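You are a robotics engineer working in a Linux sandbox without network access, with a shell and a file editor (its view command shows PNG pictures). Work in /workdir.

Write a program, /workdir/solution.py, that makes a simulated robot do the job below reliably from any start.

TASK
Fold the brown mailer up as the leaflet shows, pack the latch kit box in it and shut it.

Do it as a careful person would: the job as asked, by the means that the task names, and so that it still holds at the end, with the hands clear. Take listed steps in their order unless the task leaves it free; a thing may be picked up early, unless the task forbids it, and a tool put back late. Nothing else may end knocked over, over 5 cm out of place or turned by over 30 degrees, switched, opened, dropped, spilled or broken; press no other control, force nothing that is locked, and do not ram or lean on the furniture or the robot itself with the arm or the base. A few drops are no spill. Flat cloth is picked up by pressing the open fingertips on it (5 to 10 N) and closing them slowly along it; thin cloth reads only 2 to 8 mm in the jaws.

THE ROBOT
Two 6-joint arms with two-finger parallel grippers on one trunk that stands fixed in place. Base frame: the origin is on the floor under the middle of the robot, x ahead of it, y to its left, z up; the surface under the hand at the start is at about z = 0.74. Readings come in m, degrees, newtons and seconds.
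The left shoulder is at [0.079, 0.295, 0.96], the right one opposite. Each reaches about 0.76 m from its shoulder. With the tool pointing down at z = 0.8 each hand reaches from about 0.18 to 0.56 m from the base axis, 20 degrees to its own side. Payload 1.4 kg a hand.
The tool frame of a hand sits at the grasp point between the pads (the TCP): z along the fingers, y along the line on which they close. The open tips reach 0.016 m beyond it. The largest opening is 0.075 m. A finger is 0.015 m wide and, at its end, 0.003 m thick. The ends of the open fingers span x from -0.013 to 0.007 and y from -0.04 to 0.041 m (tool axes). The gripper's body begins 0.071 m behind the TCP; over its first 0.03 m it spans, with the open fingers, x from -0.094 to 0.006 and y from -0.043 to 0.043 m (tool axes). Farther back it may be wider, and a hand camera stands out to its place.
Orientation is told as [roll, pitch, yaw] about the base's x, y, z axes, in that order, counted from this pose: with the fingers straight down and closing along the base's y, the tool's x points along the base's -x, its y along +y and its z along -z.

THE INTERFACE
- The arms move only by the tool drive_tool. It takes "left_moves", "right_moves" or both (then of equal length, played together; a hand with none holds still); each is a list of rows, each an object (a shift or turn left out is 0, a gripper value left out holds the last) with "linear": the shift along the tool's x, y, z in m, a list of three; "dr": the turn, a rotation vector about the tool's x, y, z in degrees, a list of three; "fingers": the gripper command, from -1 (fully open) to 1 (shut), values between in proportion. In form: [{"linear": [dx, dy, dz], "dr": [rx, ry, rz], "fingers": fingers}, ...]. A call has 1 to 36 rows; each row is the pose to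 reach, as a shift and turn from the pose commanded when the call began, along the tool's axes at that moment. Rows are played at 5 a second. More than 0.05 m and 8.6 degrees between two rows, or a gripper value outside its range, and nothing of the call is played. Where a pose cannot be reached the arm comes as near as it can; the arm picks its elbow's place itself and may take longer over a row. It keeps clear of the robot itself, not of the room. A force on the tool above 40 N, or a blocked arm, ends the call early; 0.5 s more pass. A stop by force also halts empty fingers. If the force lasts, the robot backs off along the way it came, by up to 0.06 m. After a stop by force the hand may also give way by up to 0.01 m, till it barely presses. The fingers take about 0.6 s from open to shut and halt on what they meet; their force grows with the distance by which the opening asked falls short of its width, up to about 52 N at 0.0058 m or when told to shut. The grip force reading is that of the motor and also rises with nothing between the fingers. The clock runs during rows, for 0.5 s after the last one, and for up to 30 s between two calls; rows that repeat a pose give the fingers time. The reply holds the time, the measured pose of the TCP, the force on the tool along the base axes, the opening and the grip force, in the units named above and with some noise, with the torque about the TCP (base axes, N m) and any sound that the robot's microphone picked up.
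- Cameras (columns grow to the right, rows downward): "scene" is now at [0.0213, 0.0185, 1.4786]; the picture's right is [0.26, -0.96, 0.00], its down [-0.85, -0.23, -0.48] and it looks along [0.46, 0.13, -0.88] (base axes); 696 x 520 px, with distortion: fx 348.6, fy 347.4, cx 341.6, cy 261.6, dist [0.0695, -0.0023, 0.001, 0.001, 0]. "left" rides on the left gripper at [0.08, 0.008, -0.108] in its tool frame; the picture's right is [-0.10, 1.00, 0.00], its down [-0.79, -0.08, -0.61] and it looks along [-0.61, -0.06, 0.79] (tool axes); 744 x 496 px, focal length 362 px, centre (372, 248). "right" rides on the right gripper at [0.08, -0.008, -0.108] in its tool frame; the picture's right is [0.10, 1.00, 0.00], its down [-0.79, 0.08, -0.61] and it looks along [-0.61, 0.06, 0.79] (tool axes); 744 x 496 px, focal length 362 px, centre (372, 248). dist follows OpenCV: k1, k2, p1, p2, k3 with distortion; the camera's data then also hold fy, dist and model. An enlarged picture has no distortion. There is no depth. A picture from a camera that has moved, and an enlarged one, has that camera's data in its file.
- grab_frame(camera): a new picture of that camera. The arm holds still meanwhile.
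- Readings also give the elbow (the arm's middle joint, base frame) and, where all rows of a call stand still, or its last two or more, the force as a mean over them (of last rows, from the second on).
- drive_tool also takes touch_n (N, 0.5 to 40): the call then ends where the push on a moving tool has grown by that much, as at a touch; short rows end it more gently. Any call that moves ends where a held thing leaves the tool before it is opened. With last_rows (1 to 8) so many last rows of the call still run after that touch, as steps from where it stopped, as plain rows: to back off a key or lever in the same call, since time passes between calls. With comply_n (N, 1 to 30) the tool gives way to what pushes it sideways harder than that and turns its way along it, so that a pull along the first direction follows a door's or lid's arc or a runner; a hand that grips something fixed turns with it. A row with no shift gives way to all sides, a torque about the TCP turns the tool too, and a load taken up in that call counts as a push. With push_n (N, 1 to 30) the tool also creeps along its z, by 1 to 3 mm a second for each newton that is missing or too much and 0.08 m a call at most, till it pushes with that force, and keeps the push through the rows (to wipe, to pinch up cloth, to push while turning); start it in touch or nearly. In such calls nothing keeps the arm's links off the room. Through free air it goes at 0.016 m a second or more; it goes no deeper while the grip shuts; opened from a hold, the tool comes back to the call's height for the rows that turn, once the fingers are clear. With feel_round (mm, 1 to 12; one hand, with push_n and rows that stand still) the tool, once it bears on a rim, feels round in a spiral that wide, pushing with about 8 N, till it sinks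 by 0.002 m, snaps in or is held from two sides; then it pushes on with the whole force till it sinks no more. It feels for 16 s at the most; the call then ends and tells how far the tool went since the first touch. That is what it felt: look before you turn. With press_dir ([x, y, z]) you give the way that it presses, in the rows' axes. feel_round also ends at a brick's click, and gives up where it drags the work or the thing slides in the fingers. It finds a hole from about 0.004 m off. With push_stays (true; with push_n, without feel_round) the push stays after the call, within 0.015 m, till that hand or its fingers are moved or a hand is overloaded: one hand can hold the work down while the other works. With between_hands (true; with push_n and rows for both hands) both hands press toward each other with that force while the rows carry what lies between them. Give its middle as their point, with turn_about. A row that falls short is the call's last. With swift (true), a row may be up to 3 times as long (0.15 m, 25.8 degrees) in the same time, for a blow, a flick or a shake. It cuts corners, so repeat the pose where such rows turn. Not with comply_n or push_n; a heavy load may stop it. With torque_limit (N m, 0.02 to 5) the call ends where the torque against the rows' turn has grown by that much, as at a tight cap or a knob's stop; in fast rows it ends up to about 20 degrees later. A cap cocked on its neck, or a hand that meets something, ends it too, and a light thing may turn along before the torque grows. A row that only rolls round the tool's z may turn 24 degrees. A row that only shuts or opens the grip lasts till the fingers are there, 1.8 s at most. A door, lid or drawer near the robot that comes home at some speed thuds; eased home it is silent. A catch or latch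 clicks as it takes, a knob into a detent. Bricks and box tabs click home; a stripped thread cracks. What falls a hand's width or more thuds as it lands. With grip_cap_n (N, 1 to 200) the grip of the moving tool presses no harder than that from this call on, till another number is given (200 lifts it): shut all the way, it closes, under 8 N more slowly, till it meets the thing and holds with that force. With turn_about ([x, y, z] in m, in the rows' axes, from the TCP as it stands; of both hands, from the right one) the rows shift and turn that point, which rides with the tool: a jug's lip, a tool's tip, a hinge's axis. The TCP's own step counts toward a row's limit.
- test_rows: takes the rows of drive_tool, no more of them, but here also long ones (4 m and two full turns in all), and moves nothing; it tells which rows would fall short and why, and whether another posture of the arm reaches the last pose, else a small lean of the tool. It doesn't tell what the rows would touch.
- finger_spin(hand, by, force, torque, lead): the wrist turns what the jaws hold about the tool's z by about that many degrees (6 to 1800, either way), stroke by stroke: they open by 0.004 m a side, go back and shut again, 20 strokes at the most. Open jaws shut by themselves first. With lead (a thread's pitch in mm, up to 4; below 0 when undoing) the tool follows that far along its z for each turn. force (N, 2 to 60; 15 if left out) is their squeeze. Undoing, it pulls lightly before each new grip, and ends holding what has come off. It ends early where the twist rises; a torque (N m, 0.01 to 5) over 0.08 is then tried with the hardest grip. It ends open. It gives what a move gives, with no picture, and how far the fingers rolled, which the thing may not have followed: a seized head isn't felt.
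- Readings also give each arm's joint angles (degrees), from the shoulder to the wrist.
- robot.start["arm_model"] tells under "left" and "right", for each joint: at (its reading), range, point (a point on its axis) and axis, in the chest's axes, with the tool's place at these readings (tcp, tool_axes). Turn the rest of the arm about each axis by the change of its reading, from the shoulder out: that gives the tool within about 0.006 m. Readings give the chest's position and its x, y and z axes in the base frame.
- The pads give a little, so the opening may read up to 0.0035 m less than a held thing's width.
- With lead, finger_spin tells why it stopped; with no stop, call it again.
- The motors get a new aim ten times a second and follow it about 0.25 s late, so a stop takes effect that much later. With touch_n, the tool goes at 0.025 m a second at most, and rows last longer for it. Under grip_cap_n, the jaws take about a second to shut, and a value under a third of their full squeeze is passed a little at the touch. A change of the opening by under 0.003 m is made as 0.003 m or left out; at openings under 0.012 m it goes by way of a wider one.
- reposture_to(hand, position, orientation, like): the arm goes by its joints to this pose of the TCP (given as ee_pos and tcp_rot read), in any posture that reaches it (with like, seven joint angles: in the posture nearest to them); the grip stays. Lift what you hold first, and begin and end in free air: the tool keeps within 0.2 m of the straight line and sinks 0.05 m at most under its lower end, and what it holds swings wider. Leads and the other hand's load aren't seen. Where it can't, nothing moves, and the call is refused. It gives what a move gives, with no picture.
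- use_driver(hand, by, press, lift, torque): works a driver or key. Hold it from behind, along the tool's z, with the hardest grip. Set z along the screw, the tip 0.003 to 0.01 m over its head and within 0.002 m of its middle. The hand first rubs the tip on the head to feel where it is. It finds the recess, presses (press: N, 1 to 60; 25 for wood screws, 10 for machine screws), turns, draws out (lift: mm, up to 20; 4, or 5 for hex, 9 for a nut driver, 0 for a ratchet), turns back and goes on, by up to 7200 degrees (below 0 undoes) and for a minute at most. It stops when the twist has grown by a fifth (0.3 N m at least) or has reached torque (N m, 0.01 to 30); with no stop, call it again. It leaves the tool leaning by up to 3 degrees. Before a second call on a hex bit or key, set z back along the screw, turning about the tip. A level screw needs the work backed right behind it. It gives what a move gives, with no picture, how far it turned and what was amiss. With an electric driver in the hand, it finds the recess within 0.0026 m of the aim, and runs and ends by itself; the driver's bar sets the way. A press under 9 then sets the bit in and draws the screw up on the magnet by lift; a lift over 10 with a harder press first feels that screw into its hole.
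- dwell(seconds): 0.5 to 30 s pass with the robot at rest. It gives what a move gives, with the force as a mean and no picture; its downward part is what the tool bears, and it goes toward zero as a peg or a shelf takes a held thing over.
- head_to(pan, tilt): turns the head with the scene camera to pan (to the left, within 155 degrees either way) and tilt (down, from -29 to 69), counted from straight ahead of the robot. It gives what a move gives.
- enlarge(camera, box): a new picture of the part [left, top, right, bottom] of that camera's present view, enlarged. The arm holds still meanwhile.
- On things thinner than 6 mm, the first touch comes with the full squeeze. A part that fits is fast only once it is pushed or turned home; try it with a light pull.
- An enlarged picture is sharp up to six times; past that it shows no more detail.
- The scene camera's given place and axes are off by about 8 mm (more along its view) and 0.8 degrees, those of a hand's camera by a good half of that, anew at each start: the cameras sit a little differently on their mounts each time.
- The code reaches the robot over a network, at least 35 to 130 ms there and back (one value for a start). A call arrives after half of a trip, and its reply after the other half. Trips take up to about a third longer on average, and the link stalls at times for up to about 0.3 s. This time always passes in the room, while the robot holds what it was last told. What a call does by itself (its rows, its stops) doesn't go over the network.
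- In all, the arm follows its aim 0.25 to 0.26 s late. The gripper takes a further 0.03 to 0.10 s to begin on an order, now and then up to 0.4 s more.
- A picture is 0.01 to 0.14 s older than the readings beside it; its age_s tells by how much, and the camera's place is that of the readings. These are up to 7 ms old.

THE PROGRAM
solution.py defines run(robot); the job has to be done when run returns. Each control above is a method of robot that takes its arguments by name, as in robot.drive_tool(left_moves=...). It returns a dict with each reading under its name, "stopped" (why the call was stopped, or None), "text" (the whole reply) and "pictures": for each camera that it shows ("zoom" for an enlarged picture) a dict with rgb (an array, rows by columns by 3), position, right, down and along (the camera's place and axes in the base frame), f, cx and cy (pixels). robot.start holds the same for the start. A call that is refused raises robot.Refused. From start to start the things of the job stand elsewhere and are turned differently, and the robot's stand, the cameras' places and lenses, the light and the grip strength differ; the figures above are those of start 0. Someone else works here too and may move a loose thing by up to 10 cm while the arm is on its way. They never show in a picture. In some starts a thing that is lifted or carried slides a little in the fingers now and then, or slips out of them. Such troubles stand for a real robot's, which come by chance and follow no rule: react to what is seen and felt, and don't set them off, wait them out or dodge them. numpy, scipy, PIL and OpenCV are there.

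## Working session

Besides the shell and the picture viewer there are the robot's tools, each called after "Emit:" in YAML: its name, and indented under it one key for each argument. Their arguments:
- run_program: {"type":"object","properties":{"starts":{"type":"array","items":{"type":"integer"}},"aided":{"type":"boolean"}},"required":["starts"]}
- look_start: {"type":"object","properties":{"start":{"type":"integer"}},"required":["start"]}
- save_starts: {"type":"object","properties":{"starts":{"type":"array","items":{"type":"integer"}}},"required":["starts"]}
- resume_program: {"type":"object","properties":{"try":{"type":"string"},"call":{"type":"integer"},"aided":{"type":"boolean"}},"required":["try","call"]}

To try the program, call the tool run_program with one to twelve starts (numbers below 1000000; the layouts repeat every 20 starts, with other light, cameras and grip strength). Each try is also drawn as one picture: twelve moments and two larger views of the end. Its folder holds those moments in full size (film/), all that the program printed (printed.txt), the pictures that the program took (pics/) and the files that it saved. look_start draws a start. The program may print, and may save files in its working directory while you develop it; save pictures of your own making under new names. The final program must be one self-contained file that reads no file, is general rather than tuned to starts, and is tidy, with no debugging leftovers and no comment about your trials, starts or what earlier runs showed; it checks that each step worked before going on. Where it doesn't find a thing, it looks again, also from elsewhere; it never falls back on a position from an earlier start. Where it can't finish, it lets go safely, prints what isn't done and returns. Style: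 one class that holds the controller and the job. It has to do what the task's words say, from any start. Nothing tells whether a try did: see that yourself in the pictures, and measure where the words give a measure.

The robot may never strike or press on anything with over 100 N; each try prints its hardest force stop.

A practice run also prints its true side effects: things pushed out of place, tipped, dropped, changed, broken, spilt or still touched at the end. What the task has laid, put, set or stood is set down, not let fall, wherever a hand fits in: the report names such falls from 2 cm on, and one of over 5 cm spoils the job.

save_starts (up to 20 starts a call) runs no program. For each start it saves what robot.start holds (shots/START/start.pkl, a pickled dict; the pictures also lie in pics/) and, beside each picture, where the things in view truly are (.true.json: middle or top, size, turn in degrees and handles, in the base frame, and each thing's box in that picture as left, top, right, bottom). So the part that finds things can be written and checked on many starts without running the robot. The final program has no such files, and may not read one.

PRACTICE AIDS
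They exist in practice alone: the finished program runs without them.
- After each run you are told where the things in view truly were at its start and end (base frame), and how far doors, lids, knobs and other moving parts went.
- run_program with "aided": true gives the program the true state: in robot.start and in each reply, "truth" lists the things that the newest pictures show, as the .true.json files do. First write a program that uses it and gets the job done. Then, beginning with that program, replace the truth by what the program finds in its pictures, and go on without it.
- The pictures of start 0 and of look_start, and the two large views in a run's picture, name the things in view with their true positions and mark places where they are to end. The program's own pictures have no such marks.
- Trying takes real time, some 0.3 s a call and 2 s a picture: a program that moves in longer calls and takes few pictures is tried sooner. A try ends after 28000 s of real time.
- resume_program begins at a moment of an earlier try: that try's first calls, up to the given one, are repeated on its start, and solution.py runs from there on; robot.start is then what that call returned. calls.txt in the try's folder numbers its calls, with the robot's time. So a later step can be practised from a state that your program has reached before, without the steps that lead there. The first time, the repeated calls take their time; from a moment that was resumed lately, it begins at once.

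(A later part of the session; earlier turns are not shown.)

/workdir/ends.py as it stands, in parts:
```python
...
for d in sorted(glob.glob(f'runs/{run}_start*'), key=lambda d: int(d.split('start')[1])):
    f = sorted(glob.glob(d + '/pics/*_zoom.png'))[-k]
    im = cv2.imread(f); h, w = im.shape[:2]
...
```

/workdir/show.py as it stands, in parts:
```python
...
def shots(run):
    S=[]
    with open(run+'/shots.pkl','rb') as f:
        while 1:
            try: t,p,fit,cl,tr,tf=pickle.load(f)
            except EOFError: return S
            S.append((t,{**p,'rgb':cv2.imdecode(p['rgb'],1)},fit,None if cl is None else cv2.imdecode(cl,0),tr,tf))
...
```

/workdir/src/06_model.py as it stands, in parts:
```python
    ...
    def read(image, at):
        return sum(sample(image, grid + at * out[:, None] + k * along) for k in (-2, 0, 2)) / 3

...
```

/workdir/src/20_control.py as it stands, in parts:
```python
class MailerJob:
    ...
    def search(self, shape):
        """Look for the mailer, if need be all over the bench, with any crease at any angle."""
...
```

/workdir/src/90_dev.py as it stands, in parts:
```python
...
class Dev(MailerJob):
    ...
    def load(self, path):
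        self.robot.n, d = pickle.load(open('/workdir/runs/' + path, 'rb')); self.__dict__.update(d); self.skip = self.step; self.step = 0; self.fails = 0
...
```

View /workdir/v/a.png

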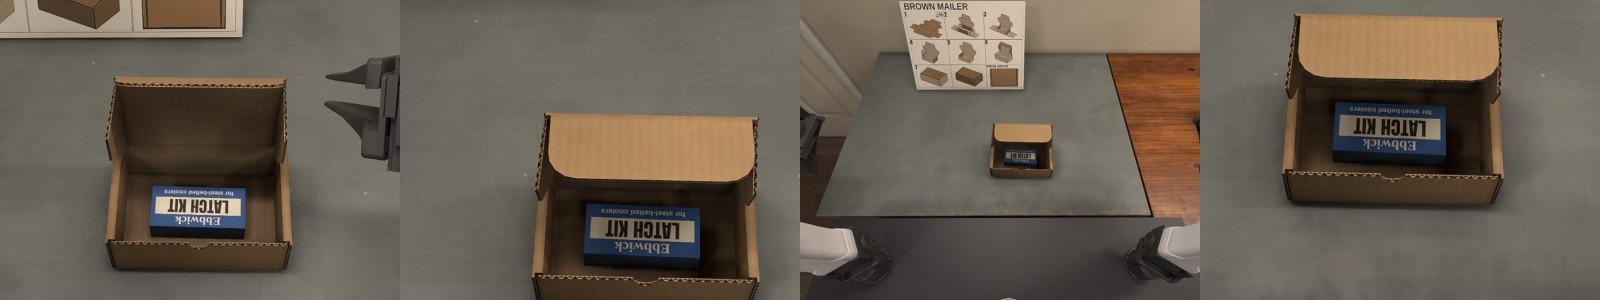

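```bash
cd /workdir; for d in runs/089_start{12,15,18,21} runs/085_start{9,3}; do echo "## $d"; awk '/=== 15/{p=1} p' $d/log.txt | cut -c1-150 | head -14; done
```

```text
## runs/089_start12
=== 15 call 461 t 916 real 1864: the lid is not shut
[50 [-2  1  7]] lid=5.9 tuck=48 | -0 0 y-0.1 | r:17 50 199 F(-0 0 0) o72
[72 [-1  0  5]] lid=12 tuck=62 | -0 0 y-0.1 | r:16 25 181 F(-0 3 2) o72
[98 [0 1 3]] lid=14 tuck=84 | -0 0 y-0.2 | r:15 15 159 F(-1 0 3) o69
[112 [-1  1  3]] tuck=98 | -0 0 y-0.1 | r:16 14 149 F(0 -0 2) o61
[126 [0 0 1]] tuck=110 | -0 0 y-0.3 | r:15 16 143 F(1 -1 4) o50
[144 [ 0 -8 -4]] lid=19 tuck=118 | -0 -0 y-0.3 | r:15 10 129 F(-0 2 5) o53
[160 [ 1 -8 -7]] lid=32 tuck=120 wL=86 | -0 -0 y-0.3 | r:14 -2 115 F(1 2 6) o54
[175 [0 1 3]] lid=59 tuck=117 wL=88 | -0 -0 y-0.2 | r:15 -21 89 F(-1 2 4) o51
   STOPPED call 471 stopped in row 2 (right hand): the held thing left the tool; the commanded pose is now the []
[183 [ 1 -3  0]] lid=66 tuck=124 | -1 -1 y-0.9 | r:14 -25 81 F(-2 3 1) o44
[opened] lid=91 tuck=88 | 4 -7 y-1.2 | r:25 -45 59 F(-0 -1 6) o64
[pressed]  | 4 -6 y-1.1 | r:24 -49 63 F(1 -2 16) o74
  measure 0.93 at [409.5  -0.8 -90.2] err [ 0.1 -0.3  0.1] tL=95/90 eRF=82/90 eLF=83/90 iR=95/88 eRB=85/90
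## runs/089_start15
=== 15 call 483 t 931 real 2047: the lid is not shut
[50 [-2  0  4]] lid=4.9 tuck=49 | -0 0 y-0.2 |
[72 [-3  1  3]] B=91 lid=10 tuck=64 | -0 0 y-0.2 | r:18 25 183 F(0 -0 0) o71
[98 [0 1 2]] lid=13 tuck=86 | -0 0 y-0.2 | r:15 15 160 F(1 -3 3) o72
[112 [1 1 1]] tuck=98 | -0 0 y-0.2 | r:14 14 151 F(-0 1 4) o62
[126 [0 0 1]] tuck=113 | -0 -1 y-0.6 | r:15 17 143 F(0 -1 4) o50
[144 [ 1 -8 -7]] lid=17 tuck=118 | -0 -1 y-0.6 | r:14 10 132 F(0 2 4) o53
[160 [ 1 -7 -7]] lid=31 tuck=122 wL=86 | -0 -1 y-0.6 | r:14 -3 115 F(-0 3 4) o54
   STOPPED call 492 stopped in row 4 (right hand): the held thing left the tool; the commanded pose is now the ['stops so far: 1, the hardest at 40 N'
[175 [1 0 0]] lid=57 tuck=120 wL=88 | -1 -1 y-0.8 | r:14 -21 92 F(-2 2 4) o50
   STOPPED call 494 stopped in row 2 (right hand): the held thing left the tool; the commanded pose is now the ['stops so far: 1, the hardest at 40 N'
[183 [-2  3  4]] lid=71 tuck=117 | 2 -2 y-1.3 | r:17 -31 78 F(-3 2 3) o45
[opened] lid=91 tuck=88 | 5 -6 y-1.8 | r:24 -42 60 F(-2 1 5) o64
[pressed]  | 5 -5 y-1.9 | r:24 -46 64 F(2 -1 16) o74
## runs/089_start18
=== 15 call 456 t 926 real 1960: the lid is not shut
[50 [-2 -1  3]] lid=4.2 tuck=49 | 0 -0 y0.1 |
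[72 [-3  0  3]] B=91 lid=11 tuck=63 | 0 -0 y-0.1 | r:18 25 183 F(0 3 1) o71
[98 [-1 -1  0]] lid=13 tuck=83 | 0 -0 y-0.1 | r:16 17 163 F(0 2 3) o71
[112 [-1  2  0]] lid=14 tuck=95 | 0 -0 y-0.1 | r:16 14 152 F(1 1 4) o61
[126 [ 0  1 -2]] tuck=108 | 0 -0 y-0.1 | r:15 16 146 F(0 0 3) o50
[144 [ 0 -5 -5]] lid=21 tuck=116 | 0 -0 y-0.1 | r:15 8 130 F(0 2 5) o53
[160 [ 0 -5 -8]] lid=34 tuck=118 wL=86 | 0 -0 y-0.1 | r:15 -5 116 F(3 0 6) o53
   STOPPED call 465 stopped in row 4 (right hand): the held thing left the tool; the commanded pose is now the []
[175 [1 3 2]] lid=60 tuck=114 wL=88 | -1 0 y-0.4 | r:14 -24 90 F(-1 2 5) o50
[183 [0 0 2]] lid=68 tuck=120 | 1 -2 y-0.9 | r:15 -28 80 F(-1 2 3) o46
[opened] lid=91 tuck=88 wR=89 | 5 -7 y-1.9 | r:25 -43 60 F(0 0 6) o64
[pressed] tL=90 | 4 -6 y-1.9 | r:24 -48 64 F(2 -2 16) o73
  measure 0.93 at [410.8  -0.3 -91.1] err [ 0.   0.5 -0.1] eRF=83/90 eLF=82/90 iR=95/89 wL=84/89 eRB=83/90
## runs/089_start21
=== 15 call 454 t 888 real 1881: the lid is not shut
[50 [-3 -2  5]] lid=4.4 tuck=49 | 0 0 y-0.0 |
[72 [-1 -2  3]] B=91 lid=11 tuck=61 | 0 0 y-0.0 | r:16 27 184 F(-0 3 1) o71
[98 [0 1 1]] lid=14 tuck=83 | 0 0 y-0.0 | r:15 15 161 F(-0 1 3) o71
[112 [0 2 1]] tuck=96 | 0 0 y-0.0 | r:15 14 151 F(0 1 5) o62
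[126 [ 0  0 -3]] lid=12 tuck=109 | -0 -0 y-0.4 | r:15 16 146 F(-0 1 3) o50
[144 [ 0 -6 -3]] lid=20 tuck=119 | -0 -0 y-0.3 | r:15 9 129 F(-0 3 5) o53
[160 [ 1 -7 -6]] lid=32 wL=86 | -0 -0 y-0.3 | r:14 -4 115 F(0 2 6) o53
   STOPPED call 463 stopped in row 4 (right hand): the held thing left the tool; the commanded pose is now the []
[175 [ 1 -1  0]] lid=56 wL=88 | -1 0 y-0.5 | r:14 -20 91 F(-2 2 4) o50
   STOPPED call 465 stopped in row 2 (right hand): the held thing left the tool; the commanded pose is now the []
[183 [-1  1  1]] lid=66 tuck=122 | 1 -3 y-1.1 | r:16 -28 81 F(-1 2 2) o46
[opened] lid=85 tuck=94 | 2 -4 y-1.1 | r:21 -37 65 F(-2 1 5) o64
[pressed] lid=91 tuck=88 | 4 -7 y-2.2 | r:23 -42 63 F(2 -2 16) o73
## runs/085_start9
=== 15 call 430 t 887 real 1897: the lid is not shut
[50 [-3 -2  4]] lid=4.2 tuck=49 | 0 0 y-0.1 |
[72 [-3 -1  3]] B=91 lid=9.7 tuck=64 | 0 0 y-0.2 | r:18 26 183 F(1 -0 1) o71
[98 [0 1 1]] lid=13 tuck=85 | 0 0 y-0.2 | r:15 16 161 F(-0 1 3) o71
[112 [0 1 0]] tuck=97 | 0 0 y-0.2 | r:15 15 152 F(1 1 3) o61
[126 [ 1 -1 -2]] tuck=112 | -0 -1 y-0.2 | r:14 18 146 F(0 -0 3) o48
[144 [ 1 -7 -6]] lid=18 tuck=119 | -0 -2 y-0.9 | r:14 9 131 F(1 2 3) o52
[160 [ 1 -7 -5]] lid=29 tuck=134 wL=85 | -1 -7 y-2.5 | r:14 -3 114 F(-0 2 4) o45
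[175 [ 1 -7 -6]] lid=43 wL=88 | -1 -8 y-2.5 | r:14 -14 97 F(0 1 5) o48
[183 [ 1 -7 -5]] lid=55 tuck=137 | -1 -9 y-2.9 | r:14 -20 86 F(-1 2 5) o44
[opened] lid=60 tuck=111 | 0 -8 y-2.6 | r:14 -30 79 F(1 1 4) o68
   STOPPED call 443 stopped in row 8 (right hand): the held thing left the tool; the commanded pose is now the []
[pressed] tuck=127 | -11 -9 y-3.7 | r:2 -34 87 F(1 -1 15) o45
  measure 0.10 at [398.7  18.6 -75.9] err [ 5.2 97.8  0.9] eRF=83/90 tR=92/86 tuck=20/76 eRB=84/90 lid=84/36
## runs/085_start3
=== 15 call 448 t 864 real 1972: the lid is not shut
[50 [-3 -2  4]] lid=4.2 tuck=49 | 0 -0 y0.1 |
[72 [-2 -1  2]] lid=9.8 tuck=64 | 0 -0 y-0.1 | r:17 26 184 F(-1 2 1) o71
[98 [ 0  0 -2]] lid=12 tuck=83 | 0 -0 y-0.1 | r:15 16 164 F(-0 -0 4) o71
[112 [-2  2  1]] tuck=98 | 0 -0 y-0.1 | r:17 14 151 F(0 0 4) o61
[126 [0 1 1]] lid=14 tuck=112 | 0 -0 y-0.1 | r:15 16 143 F(0 -1 4) o50
[144 [ 1 -9 -6]] lid=17 tuck=119 | 0 -0 y-0.1 | r:14 11 131 F(1 3 4) o53
[160 [ 1 -9 -8]] lid=30 tuck=121 wL=86 | 0 -0 y-0.1 | r:14 -2 117 F(0 1 5) o53
   STOPPED call 457 stopped in row 4 (right hand): the held thing left the tool; the commanded pose is now the []
[175 [ 2 -2  0]] lid=56 wL=88 | -1 -0 y-0.3 | r:13 -19 91 F(-1 3 4) o52
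   STOPPED call 459 stopped in row 2 (right hand): the held thing left the tool; the commanded pose is now the []
[183 [-1  2  3]] lid=70 | 2 -4 y-0.9 | r:16 -30 79 F(-3 2 3) o45
[opened] lid=84 tuck=95 | 3 -4 y-0.6 | r:22 -46 64 F(1 0 3) o70
[pressed] lid=90 tuck=90 | 3 -16 y-4.3 | r:20 -57 63 F(2 1 11) o44
```

```bash
cd /workdir; for d in runs/089_start{12,13,14,15,16,17,18,19,20,21,22,23}; do echo "## $d"; awk '/=== 3 /{p=1} /=== 4 /{p=0} p' $d/log.txt | grep 'bite\|prised\|STOP\|SETB' | sed 's/STOPPED call [0-9]* stopped in//; s/(right hand): the force on the tool passed.*//' | cut -c1-90 | paste -sd' ' | sed 's/\[bite\]/\n B/g; s/\[prised\]/P/g' | cut -c1-170| head -5; done 2>&1 | head -60
```

```text
## runs/089_start12

 B  | 0 -2 y-0.2 | r:58 -91 -2 F(-1 -2 19) o69 P F=8.7 | -0 0 y-0.0 | r:56 -84 13 F(1 -1 18) o59 
 B  | -0 -2 y-0.2 | r:58 -91 -2 F(0 -3 20) o72 P F=11 | -0 -1 y-0.2 | r:56 -83 14 F(1 -1 20) o61 
 B  | 0 -4 y-0.4 | r:58 -91 -2 F(-1 -2 20) o70 P F=40 | 0 -1 y-0.3 | r:57 -85 14 F(1 -2 19) o59 
 B F=14 | 0 -4 y-0.4 | r:58 -92 -2 F(1 -0 21) o68 P F=49 | 0 -3 y-0.5 | r:57 -84 14 F(1 -3 19) o60 SETBACK the front wall's edge kept slipping off the pad ['raise_front',
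## runs/089_start13

 B  | 0 -2 y-0.2 | r:57 -90 0 F(3 -1 22) o68 P F=12 | -0 -1 y-0.2 | r:56 -82 16 F(1 -1 21) o58 
 B  | 0 -4 y-0.4 | r:57 -90 0 F(2 -1 22) o68 P F=45 | -0 1 y-0.2 | r:56 -83 16 F(1 -1 20) o58 
 B F=20 | 1 -5 y-0.4 | r:57 -90 0 F(2 -1 23) o65 P F=56 | 0 -4 y-0.4 | r:55 -83 16 F(1 -2 20) o59
## runs/089_start14

 B  | 0 -2 y-0.0 | r:57 -90 0 F(0 -1 23) o68 P F=11 | -1 1 y0.1 | r:55 -82 16 F(3 -1 20) o60 
 B  | 0 -3 y-0.3 | r:58 -90 0 F(0 -2 22) o67 P F=44 | -1 -0 y-0.2 | r:56 -84 17 F(2 -3 21) o60 
 B F=17 | 0 -4 y-0.3 | r:56 -90 0 F(1 0 23) o65 P F=52 | -0 -2 y-0.2 | r:55 -83 16 F(1 -3 20) o59
## runs/089_start15

 B  | -0 -2 y-0.1 | r:56 -92 -1 F(-2 1 21) o66 P F=6.1 | -0 -1 y-0.1 | r:55 -84 14 F(2 -2 19) o60 
 B  | 0 -3 y-0.3 | r:57 -91 -1 F(0 0 21) o67     row 7  SETBACK stopped in row 7  
 B  | -0 -3 y-0.2 | r:56 -91 -1 F(1 1 20) o67 P F=42 | -1 -1 y-0.1 | r:55 -85 14 F(3 -2 19) o60 
 B F=16 | 0 -3 y-0.2 | r:57 -90 -1 F(-1 1 21) o67 P F=49 | -0 -2 y-0.2 | r:56 -84 14 F(2 -2 19) o58 
## runs/089_start16

 B  | -0 -1 y-0.0 | r:56 -87 -1 F(-1 -3 21) o71 P F=37 | -0 -1 y0.0 | r:54 -81 18 F(2 -2 22) o66 
 B F=13 | 0 -2 y-0.2 | r:57 -86 -1 F(2 -2 20) o69 P F=49 | -0 -1 y-0.1 | r:55 -82 17 F(2 -1 22) o60 
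 B F=20 | 0 -2 y-0.1 | r:57 -84 -1 F(0 -0 20) o68 P F=59 | -0 -1 y-0.2 | r:56 -78 16 F(1 -1 21) o59
## runs/089_start17

 B  | 0 -3 y-0.2 | r:57 -90 -0 F(1 -1 21) o67     row 8  SETBACK stopped in row 8  
 B  | 0 -3 y-0.4 | r:57 -89 -0 F(0 1 22) o68 P F=43 | -0 1 y-0.2 | r:55 -82 16 F(1 -0 20) o59 
 B F=17 | 0 -4 y-0.4 | r:58 -90 -0 F(-0 0 22) o65 P F=53 | 0 -4 y-0.4 | r:57 -83 16 F(1 -3 19) o60
## runs/089_start18

 B  | 0 -2 y-0.1 | r:57 -91 -1 F(-1 0 21) o68 P F=12 | -0 -1 y-0.1 | r:56 -81 14 F(-0 0 20) o57 
 B  | 0 -3 y-0.4 | r:56 -90 -1 F(1 1 22) o69 P F=44 | -0 0 y-0.3 | r:55 -82 15 F(1 -1 18) o60 
 B F=17 | 0 -4 y-0.3 | r:57 -90 -1 F(1 -1 21) o67 P F=50 | -0 -1 y-0.3 | r:56 -82 15 F(1 -2 19) o59
## runs/089_start19

 B  | 0 -2 y-0.1 | r:57 -91 -0 F(-1 1 22) o69 P F=12 | -0 -1 y-0.2 | r:56 -82 15 F(2 -1 21) o58 
 B  | 0 -3 y-0.3 | r:55 -92 -0 F(-0 0 22) o68 P F=45 | -1 0 y-0.3 | r:54 -84 16 F(-1 0 19) o59 
 B F=19 | 0 -4 y-0.5 | r:56 -91 -0 F(1 -0 21) o66 P F=55 | 0 -3 y-0.3 | r:55 -83 16 F(2 -2 20) o59
## runs/089_start20

 B  | 0 -2 y-0.2 | r:56 -92 -2 F(-0 -2 21) o67 P F=8.9 | -0 -1 y-0.1 | r:55 -82 14 F(0 -1 19) o59 
 B  | 0 -2 y-0.4 | r:58 -91 -2 F(0 -2 20) o71 P F=41 | -0 0 y-0.2 | r:57 -85 15 F(-0 0 18) o59 
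 B F=13 | 0 -3 y-0.3 | r:57 -92 -1 F(-2 0 21) o67 P F=45 | -0 -1 y-0.3 | r:56 -85 15 F(-0 -1 20) o58 
 B F=17 | -0 -2 y-0.4 | r:57 -93 -2 F(-0 -2 21) o73 P F=43 | -0 -1 y-0.3 | r:56 -85 15 F(-0 -1 18) o59 SETBACK the front wall's edge kept slipping off the pad ['raise_fro
## runs/089_start21

 B  | 0 -2 y-0.2 | r:57 -92 -0 F(1 -1 22) o67 P F=9.5 | -0 -1 y0.0 | r:57 -86 15 F(2 -2 20) o58 
 B  | 1 -4 y-0.3 | r:57 -92 -0 F(-0 -1 22) o67 P F=42 | -0 -1 y-0.5 | r:56 -86 16 F(1 -2 18) o59 
 B F=15 | 1 -4 y-0.3 | r:56 -91 -1 F(-0 -0 22) o67 P F=48 | 0 -1 y-0.3 | r:55 -84 15 F(1 -1 20) o59 
 B F=19 | 0 -4 y-0.3 | r:55 -91 -1 F(-0 -0 22) o65 P F=55 | 0 -3 y-0.3 | r:54 -84 15 F(1 -2 20) o58
## runs/089_start22

 B  | 0 -2 y-0.1 | r:56 -91 -1 F(1 -2 23) o67 P  | 0 -1 y-0.1 | r:54 -83 15 F(2 -3 20) o58 
 B  | 0 -2 y-0.1 | r:58 -90 -0 F(1 -0 22) o67 P  | 0 -1 y-0.1 | r:56 -83 15 F(2 -2 20) o58 
 B  | 1 -2 y-0.2 | r:57 -90 -1 F(0 -1 22) o67 P F=4.9 | -0 -1 y-0.2 | r:56 -82 15 F(2 -2 20) o58 
 B  | 0 -3 y-0.1 | r:57 -90 -1 F(1 0 22) o69 P F=8.2 | 0 -1 y-0.0 | r:56 -84 15 F(2 -2 20) o59 SETBACK the front wall's edge kept slipping off the pad ['raise_front', 'pr
```

```bash
cd /workdir; sed -n '428,461p' runs/090_start33/calls.txt | paste -sd'|' | sed 's/ s drive_tool//g'; echo; tail -30 runs/090_start32/calls.txt | paste -sd'|' | sed 's/ s drive_tool//g'; ls runs/090_start33/pics | grep -v json | paste -sd' ' | sed 's/_zoom.png//g' | cut -c1-900; cat runs/090_start33/printed.txt
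```

```text
428 810.9|429 811.0 s enlarge|430 812.9|431 814.2|432 815.2|433 816.3|434 817.3|435 822.1|436 837.6 s dwell|437 839.8|438 840.8|439 842.3|440 842.4 s enlarge|441 851.3|442 853.7|443 855.3|444 856.7|445 857.6|446 858.6|447 860.5|448 861.9|449 863.8|450 864.8|451 865.5|452 866.3|453 867.1 s reposture_to|454 868.2|455 869.2|456 870.6|457 872.1|458 873.5|459 877.5|460 878.2 s reposture_to|461 878.3 s enlarge

440 840.9 s enlarge|441 842.9|442 844.2|443 845.0|444 846.2|445 847.2|446 852.0|447 867.5 s dwell|448 869.7|449 870.7|450 872.2|451 872.3 s enlarge|452 881.4|453 883.1|454 884.7|455 886.1|456 887.1|457 888.0|458 889.4|459 890.9|460 892.3|461 893.7|462 894.7|463 896.3|464 897.7|465 913.2 s dwell|466 916.0|467 917.8|468 921.7|469 921.7 s enlarge
000_left.png 000_right.png 000_scene.png 003_scene.png 004 005 009_left.png 012_left.png 016_left.png 019_left.png 023_left.png 026_left.png 030_left.png 036_right.png 039_right.png 043_right.png 046_right.png 050_right.png 054_right.png 057_right.png 060 061 062 064 079 080 088 091 092 095_left.png 099_left.png 102_left.png 106_left.png 109_left.png 113_left.png 116_left.png 121_right.png 125_right.png 128_right.png 132_right.png 135_right.png 138_right.png 142_right.png 144 148 157 167 176 199 203 215 225 241 249 252 268 283 293 309 324 327 362 372 404 409 410 411 413 419 426 434 437 452 462 477 481 492 514 515 516 534 543
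An attempt to shut the lid was cut short: the card does not give way
The mailer is folded, packed and shut.
```

```bash
cd /workdir; python3 - <<'E'
import glob,re,pickle
for d in sorted(glob.glob('runs/08[59]_start*'),key=lambda d:int(d.split('start')[1])):
    L=open(d+'/log.txt').read()
    S=[]
    with open(d+'/shots.pkl','rb') as f:
        while True:
            try: S.append(pickle.load(f))
            except EOFError: break
    last=[s for s in S if s[0]=='m14']
    if not last: continue
    a=last[-1][4]; c=last[-1][2][1]
    def part(n): 
        m=re.search(r'=== %d .*?(?==== |\Z)'%n,L,re.S); return m[0] if m else ''
    pk=[max(map(float,re.findall(k+r'=(\d+)',part(n))),default=0) for k,n in (('wR',12),('wL',13))]
    sw=re.findall(r'\[(144|160|175) \[([^\]]*)\]\](?:.*?lid=(\d+))?',part(15))[:3]
    print(d[5:],'peak',pk,'rest R %.0f L %.0f'%(a.get('wR',0),a.get('wL',0)),'seen %.0f %.0f'%(c['right wing'],c['left wing']),'iR %.0f iL %.0f'%(a.get('iR',0)+a.get('tR',0),a.get('iL',0)+a.get('tL',0)),[(s[2],s[1].split()[1:]) for s in sw][1:])
E
```

```text
085_start0 peak [149.0, 138.0] rest R 90 L 82 seen 92 84 iR 179 iL 179 [('35', ['-4', '-7']), ('59', ['2', '1'])]
085_start1 peak [145.0, 144.0] rest R 87 L 85 seen 89 87 iR 179 iL 179 [('34', ['-6', '-7']), ('57', ['-1', '0'])]
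085_start2 peak [148.0, 141.0] rest R 88 L 83 seen 91 85 iR 179 iL 179 [('29', ['-8', '-6']), ('44', ['-7', '-6'])]
085_start3 peak [152.0, 141.0] rest R 91 L 83 seen 94 84 iR 179 iL 179 [('30', ['-9', '-8']), ('56', ['-2', '0'])]
085_start4 peak [143.0, 145.0] rest R 86 L 85 seen 89 87 iR 179 iL 179 [('32', ['-7', '-8']), ('55', ['-1', '-2'])]
085_start5 peak [150.0, 138.0] rest R 90 L 81 seen 93 82 iR 179 iL 179 [('32', ['-6', '-7']), ('55', ['-1', '-2'])]
085_start6 peak [142.0, 144.0] rest R 85 L 86 seen 87 88 iR 179 iL 179 [('35', ['-6', '-5']), ('55', ['-3', '-1'])]
085_start7 peak [146.0, 139.0] rest R 87 L 82 seen 90 85 iR 179 iL 179 [('31', ['-7', '-8']), ('56', ['-1', '-1'])]
085_start8 peak [154.0, 141.0] rest R 92 L 83 seen 95 84 iR 179 iL 179 [('31', ['-6', '-9']), ('55', ['1', '-2'])]
085_start9 peak [151.0, 138.0] rest R 90 L 82 seen 93 84 iR 179 iL 179 [('29', ['-7', '-5']), ('43', ['-7', '-6'])]
085_start10 peak [142.0, 137.0] rest R 84 L 82 seen 87 85 iR 179 iL 179 [('34', ['-5', '-7']), ('59', ['1', '2'])]
085_start11 peak [154.0, 139.0] rest R 93 L 82 seen 97 81 iR 179 iL 179 [('30', ['-6', '-9']), ('53', ['-1', '-4'])]
089_start12 peak [149.0, 142.0] rest R 89 L 83 seen 92 86 iR 179 iL 179 [('32', ['-8', '-7']), ('59', ['1', '3'])]
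089_start14 peak [143.0, 144.0] rest R 85 L 86 seen 87 89 iR 179 iL 179 [('33', ['-8', '-7']), ('31', ['2', '-1'])]
089_start15 peak [147.0, 143.0] rest R 88 L 84 seen 90 86 iR 179 iL 179 [('31', ['-7', '-7']), ('57', ['0', '0'])]
089_start16 peak [145.0, 144.0] rest R 87 L 86 seen 89 89 iR 179 iL 179 [('30', ['-9', '-8']), ('57', ['-2', '1'])]
089_start17 peak [144.0, 142.0] rest R 87 L 84 seen 90 87 iR 179 iL 179 [('30', ['-9', '-7']), ('54', ['-3', '-1'])]
089_start18 peak [146.0, 139.0] rest R 87 L 82 seen 90 84 iR 179 iL 179 [('34', ['-5', '-8']), ('60', ['3', '2'])]
089_start19 peak [151.0, 138.0] rest R 90 L 81 seen 94 84 iR 179 iL 179 [('34', ['-5', '-7']), ('56', ['-1', '-2'])]
089_start20 peak [141.0, 143.0] rest R 84 L 86 seen 86 88 iR 179 iL 179 [('30', ['-6', '-6']), ('11', ['1', '1'])]
089_start21 peak [148.0, 142.0] rest R 88 L 84 seen 91 86 iR 179 iL 179 [('32', ['-7', '-6']), ('56', ['-1', '0'])]
089_start23 peak [150.0, 140.0] rest R 90 L 83 seen 92 85 iR 179 iL 179 [('33', ['-6', '-8']), ('62', ['3', '3'])]
```

```bash
cd /workdir; python3 - <<'E'
import cv2, numpy as np, glob, json
fs=sorted(glob.glob('runs/090_start29/pics/*_zoom.png'))
print([f.split('/')[-1][:3] for f in fs])
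sel=fs[-26:-8]
T=[]
for f in sel:
    im=cv2.resize(cv2.imread(f),(240,180),interpolation=cv2.INTER_AREA); cv2.putText(im,f.split('/')[-1][:3],(3,16),0,.5,(0,255,255),1); T.append(im)
cv2.imwrite('v/a.png', np.vstack([np.hstack(T[i:i+6]) for i in range(0,18,6)]))
E
grep -h "SETBACK" runs/08[59]_start*/log.txt | sed 's/row [0-9]*//' | cut -c1-60,150-260 | sort | uniq -c | sort -rn
```

```text
['004', '005', '062', '063', '064', '067', '080', '081', '089', '096', '099', '100', '150', '154', '163', '172', '181', '204', '207', '219', '229', '245', '253', '256', '271', '287', '297', '313', '328', '331', '367', '377', '412', '417', '418', '419', '421', '435', '437', '438', '439', '441', '452', '453', '454', '456', '461', '469', '476', '479', '494', '504', '519', '523', '534', '554']
      4 SETBACK stopped in  (right hand): the force on the tool passe measured one ['raise_front', 'prise_front', 'move', 'play']
      4 SETBACK FORCED ['shut_lid', 'tuck_in', 'sweep', '_note']
      4 SETBACK FORCED ['roll_side', 'sweep', '_note']
      3 SETBACK the side wall did not close ['roll_side']
      3 SETBACK the front wall's edge kept slipping off the pad ['ra
      2 SETBACK the mailer is not as expected ['locate']
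      2 SETBACK a pose was out of reach ['shut_lid', 'tuck_in', 'swe
      1 SETBACK the right arm does not reach its place ['shut_lid', 
      1 SETBACK the right arm does not reach its place ['pack', 'car
      1 SETBACK the kit box was missed ['pack', 'take_kit']
      1 SETBACK the card does not give way ['roll_side', 'sweep']
      1 SETBACK stopped in  (right hand): the force on the tool passe measured one ['raise_front', 'prise_front', 'grip', 'play']
      1 SETBACK a finger came down on the kit box ['pack', 'take_kit
```

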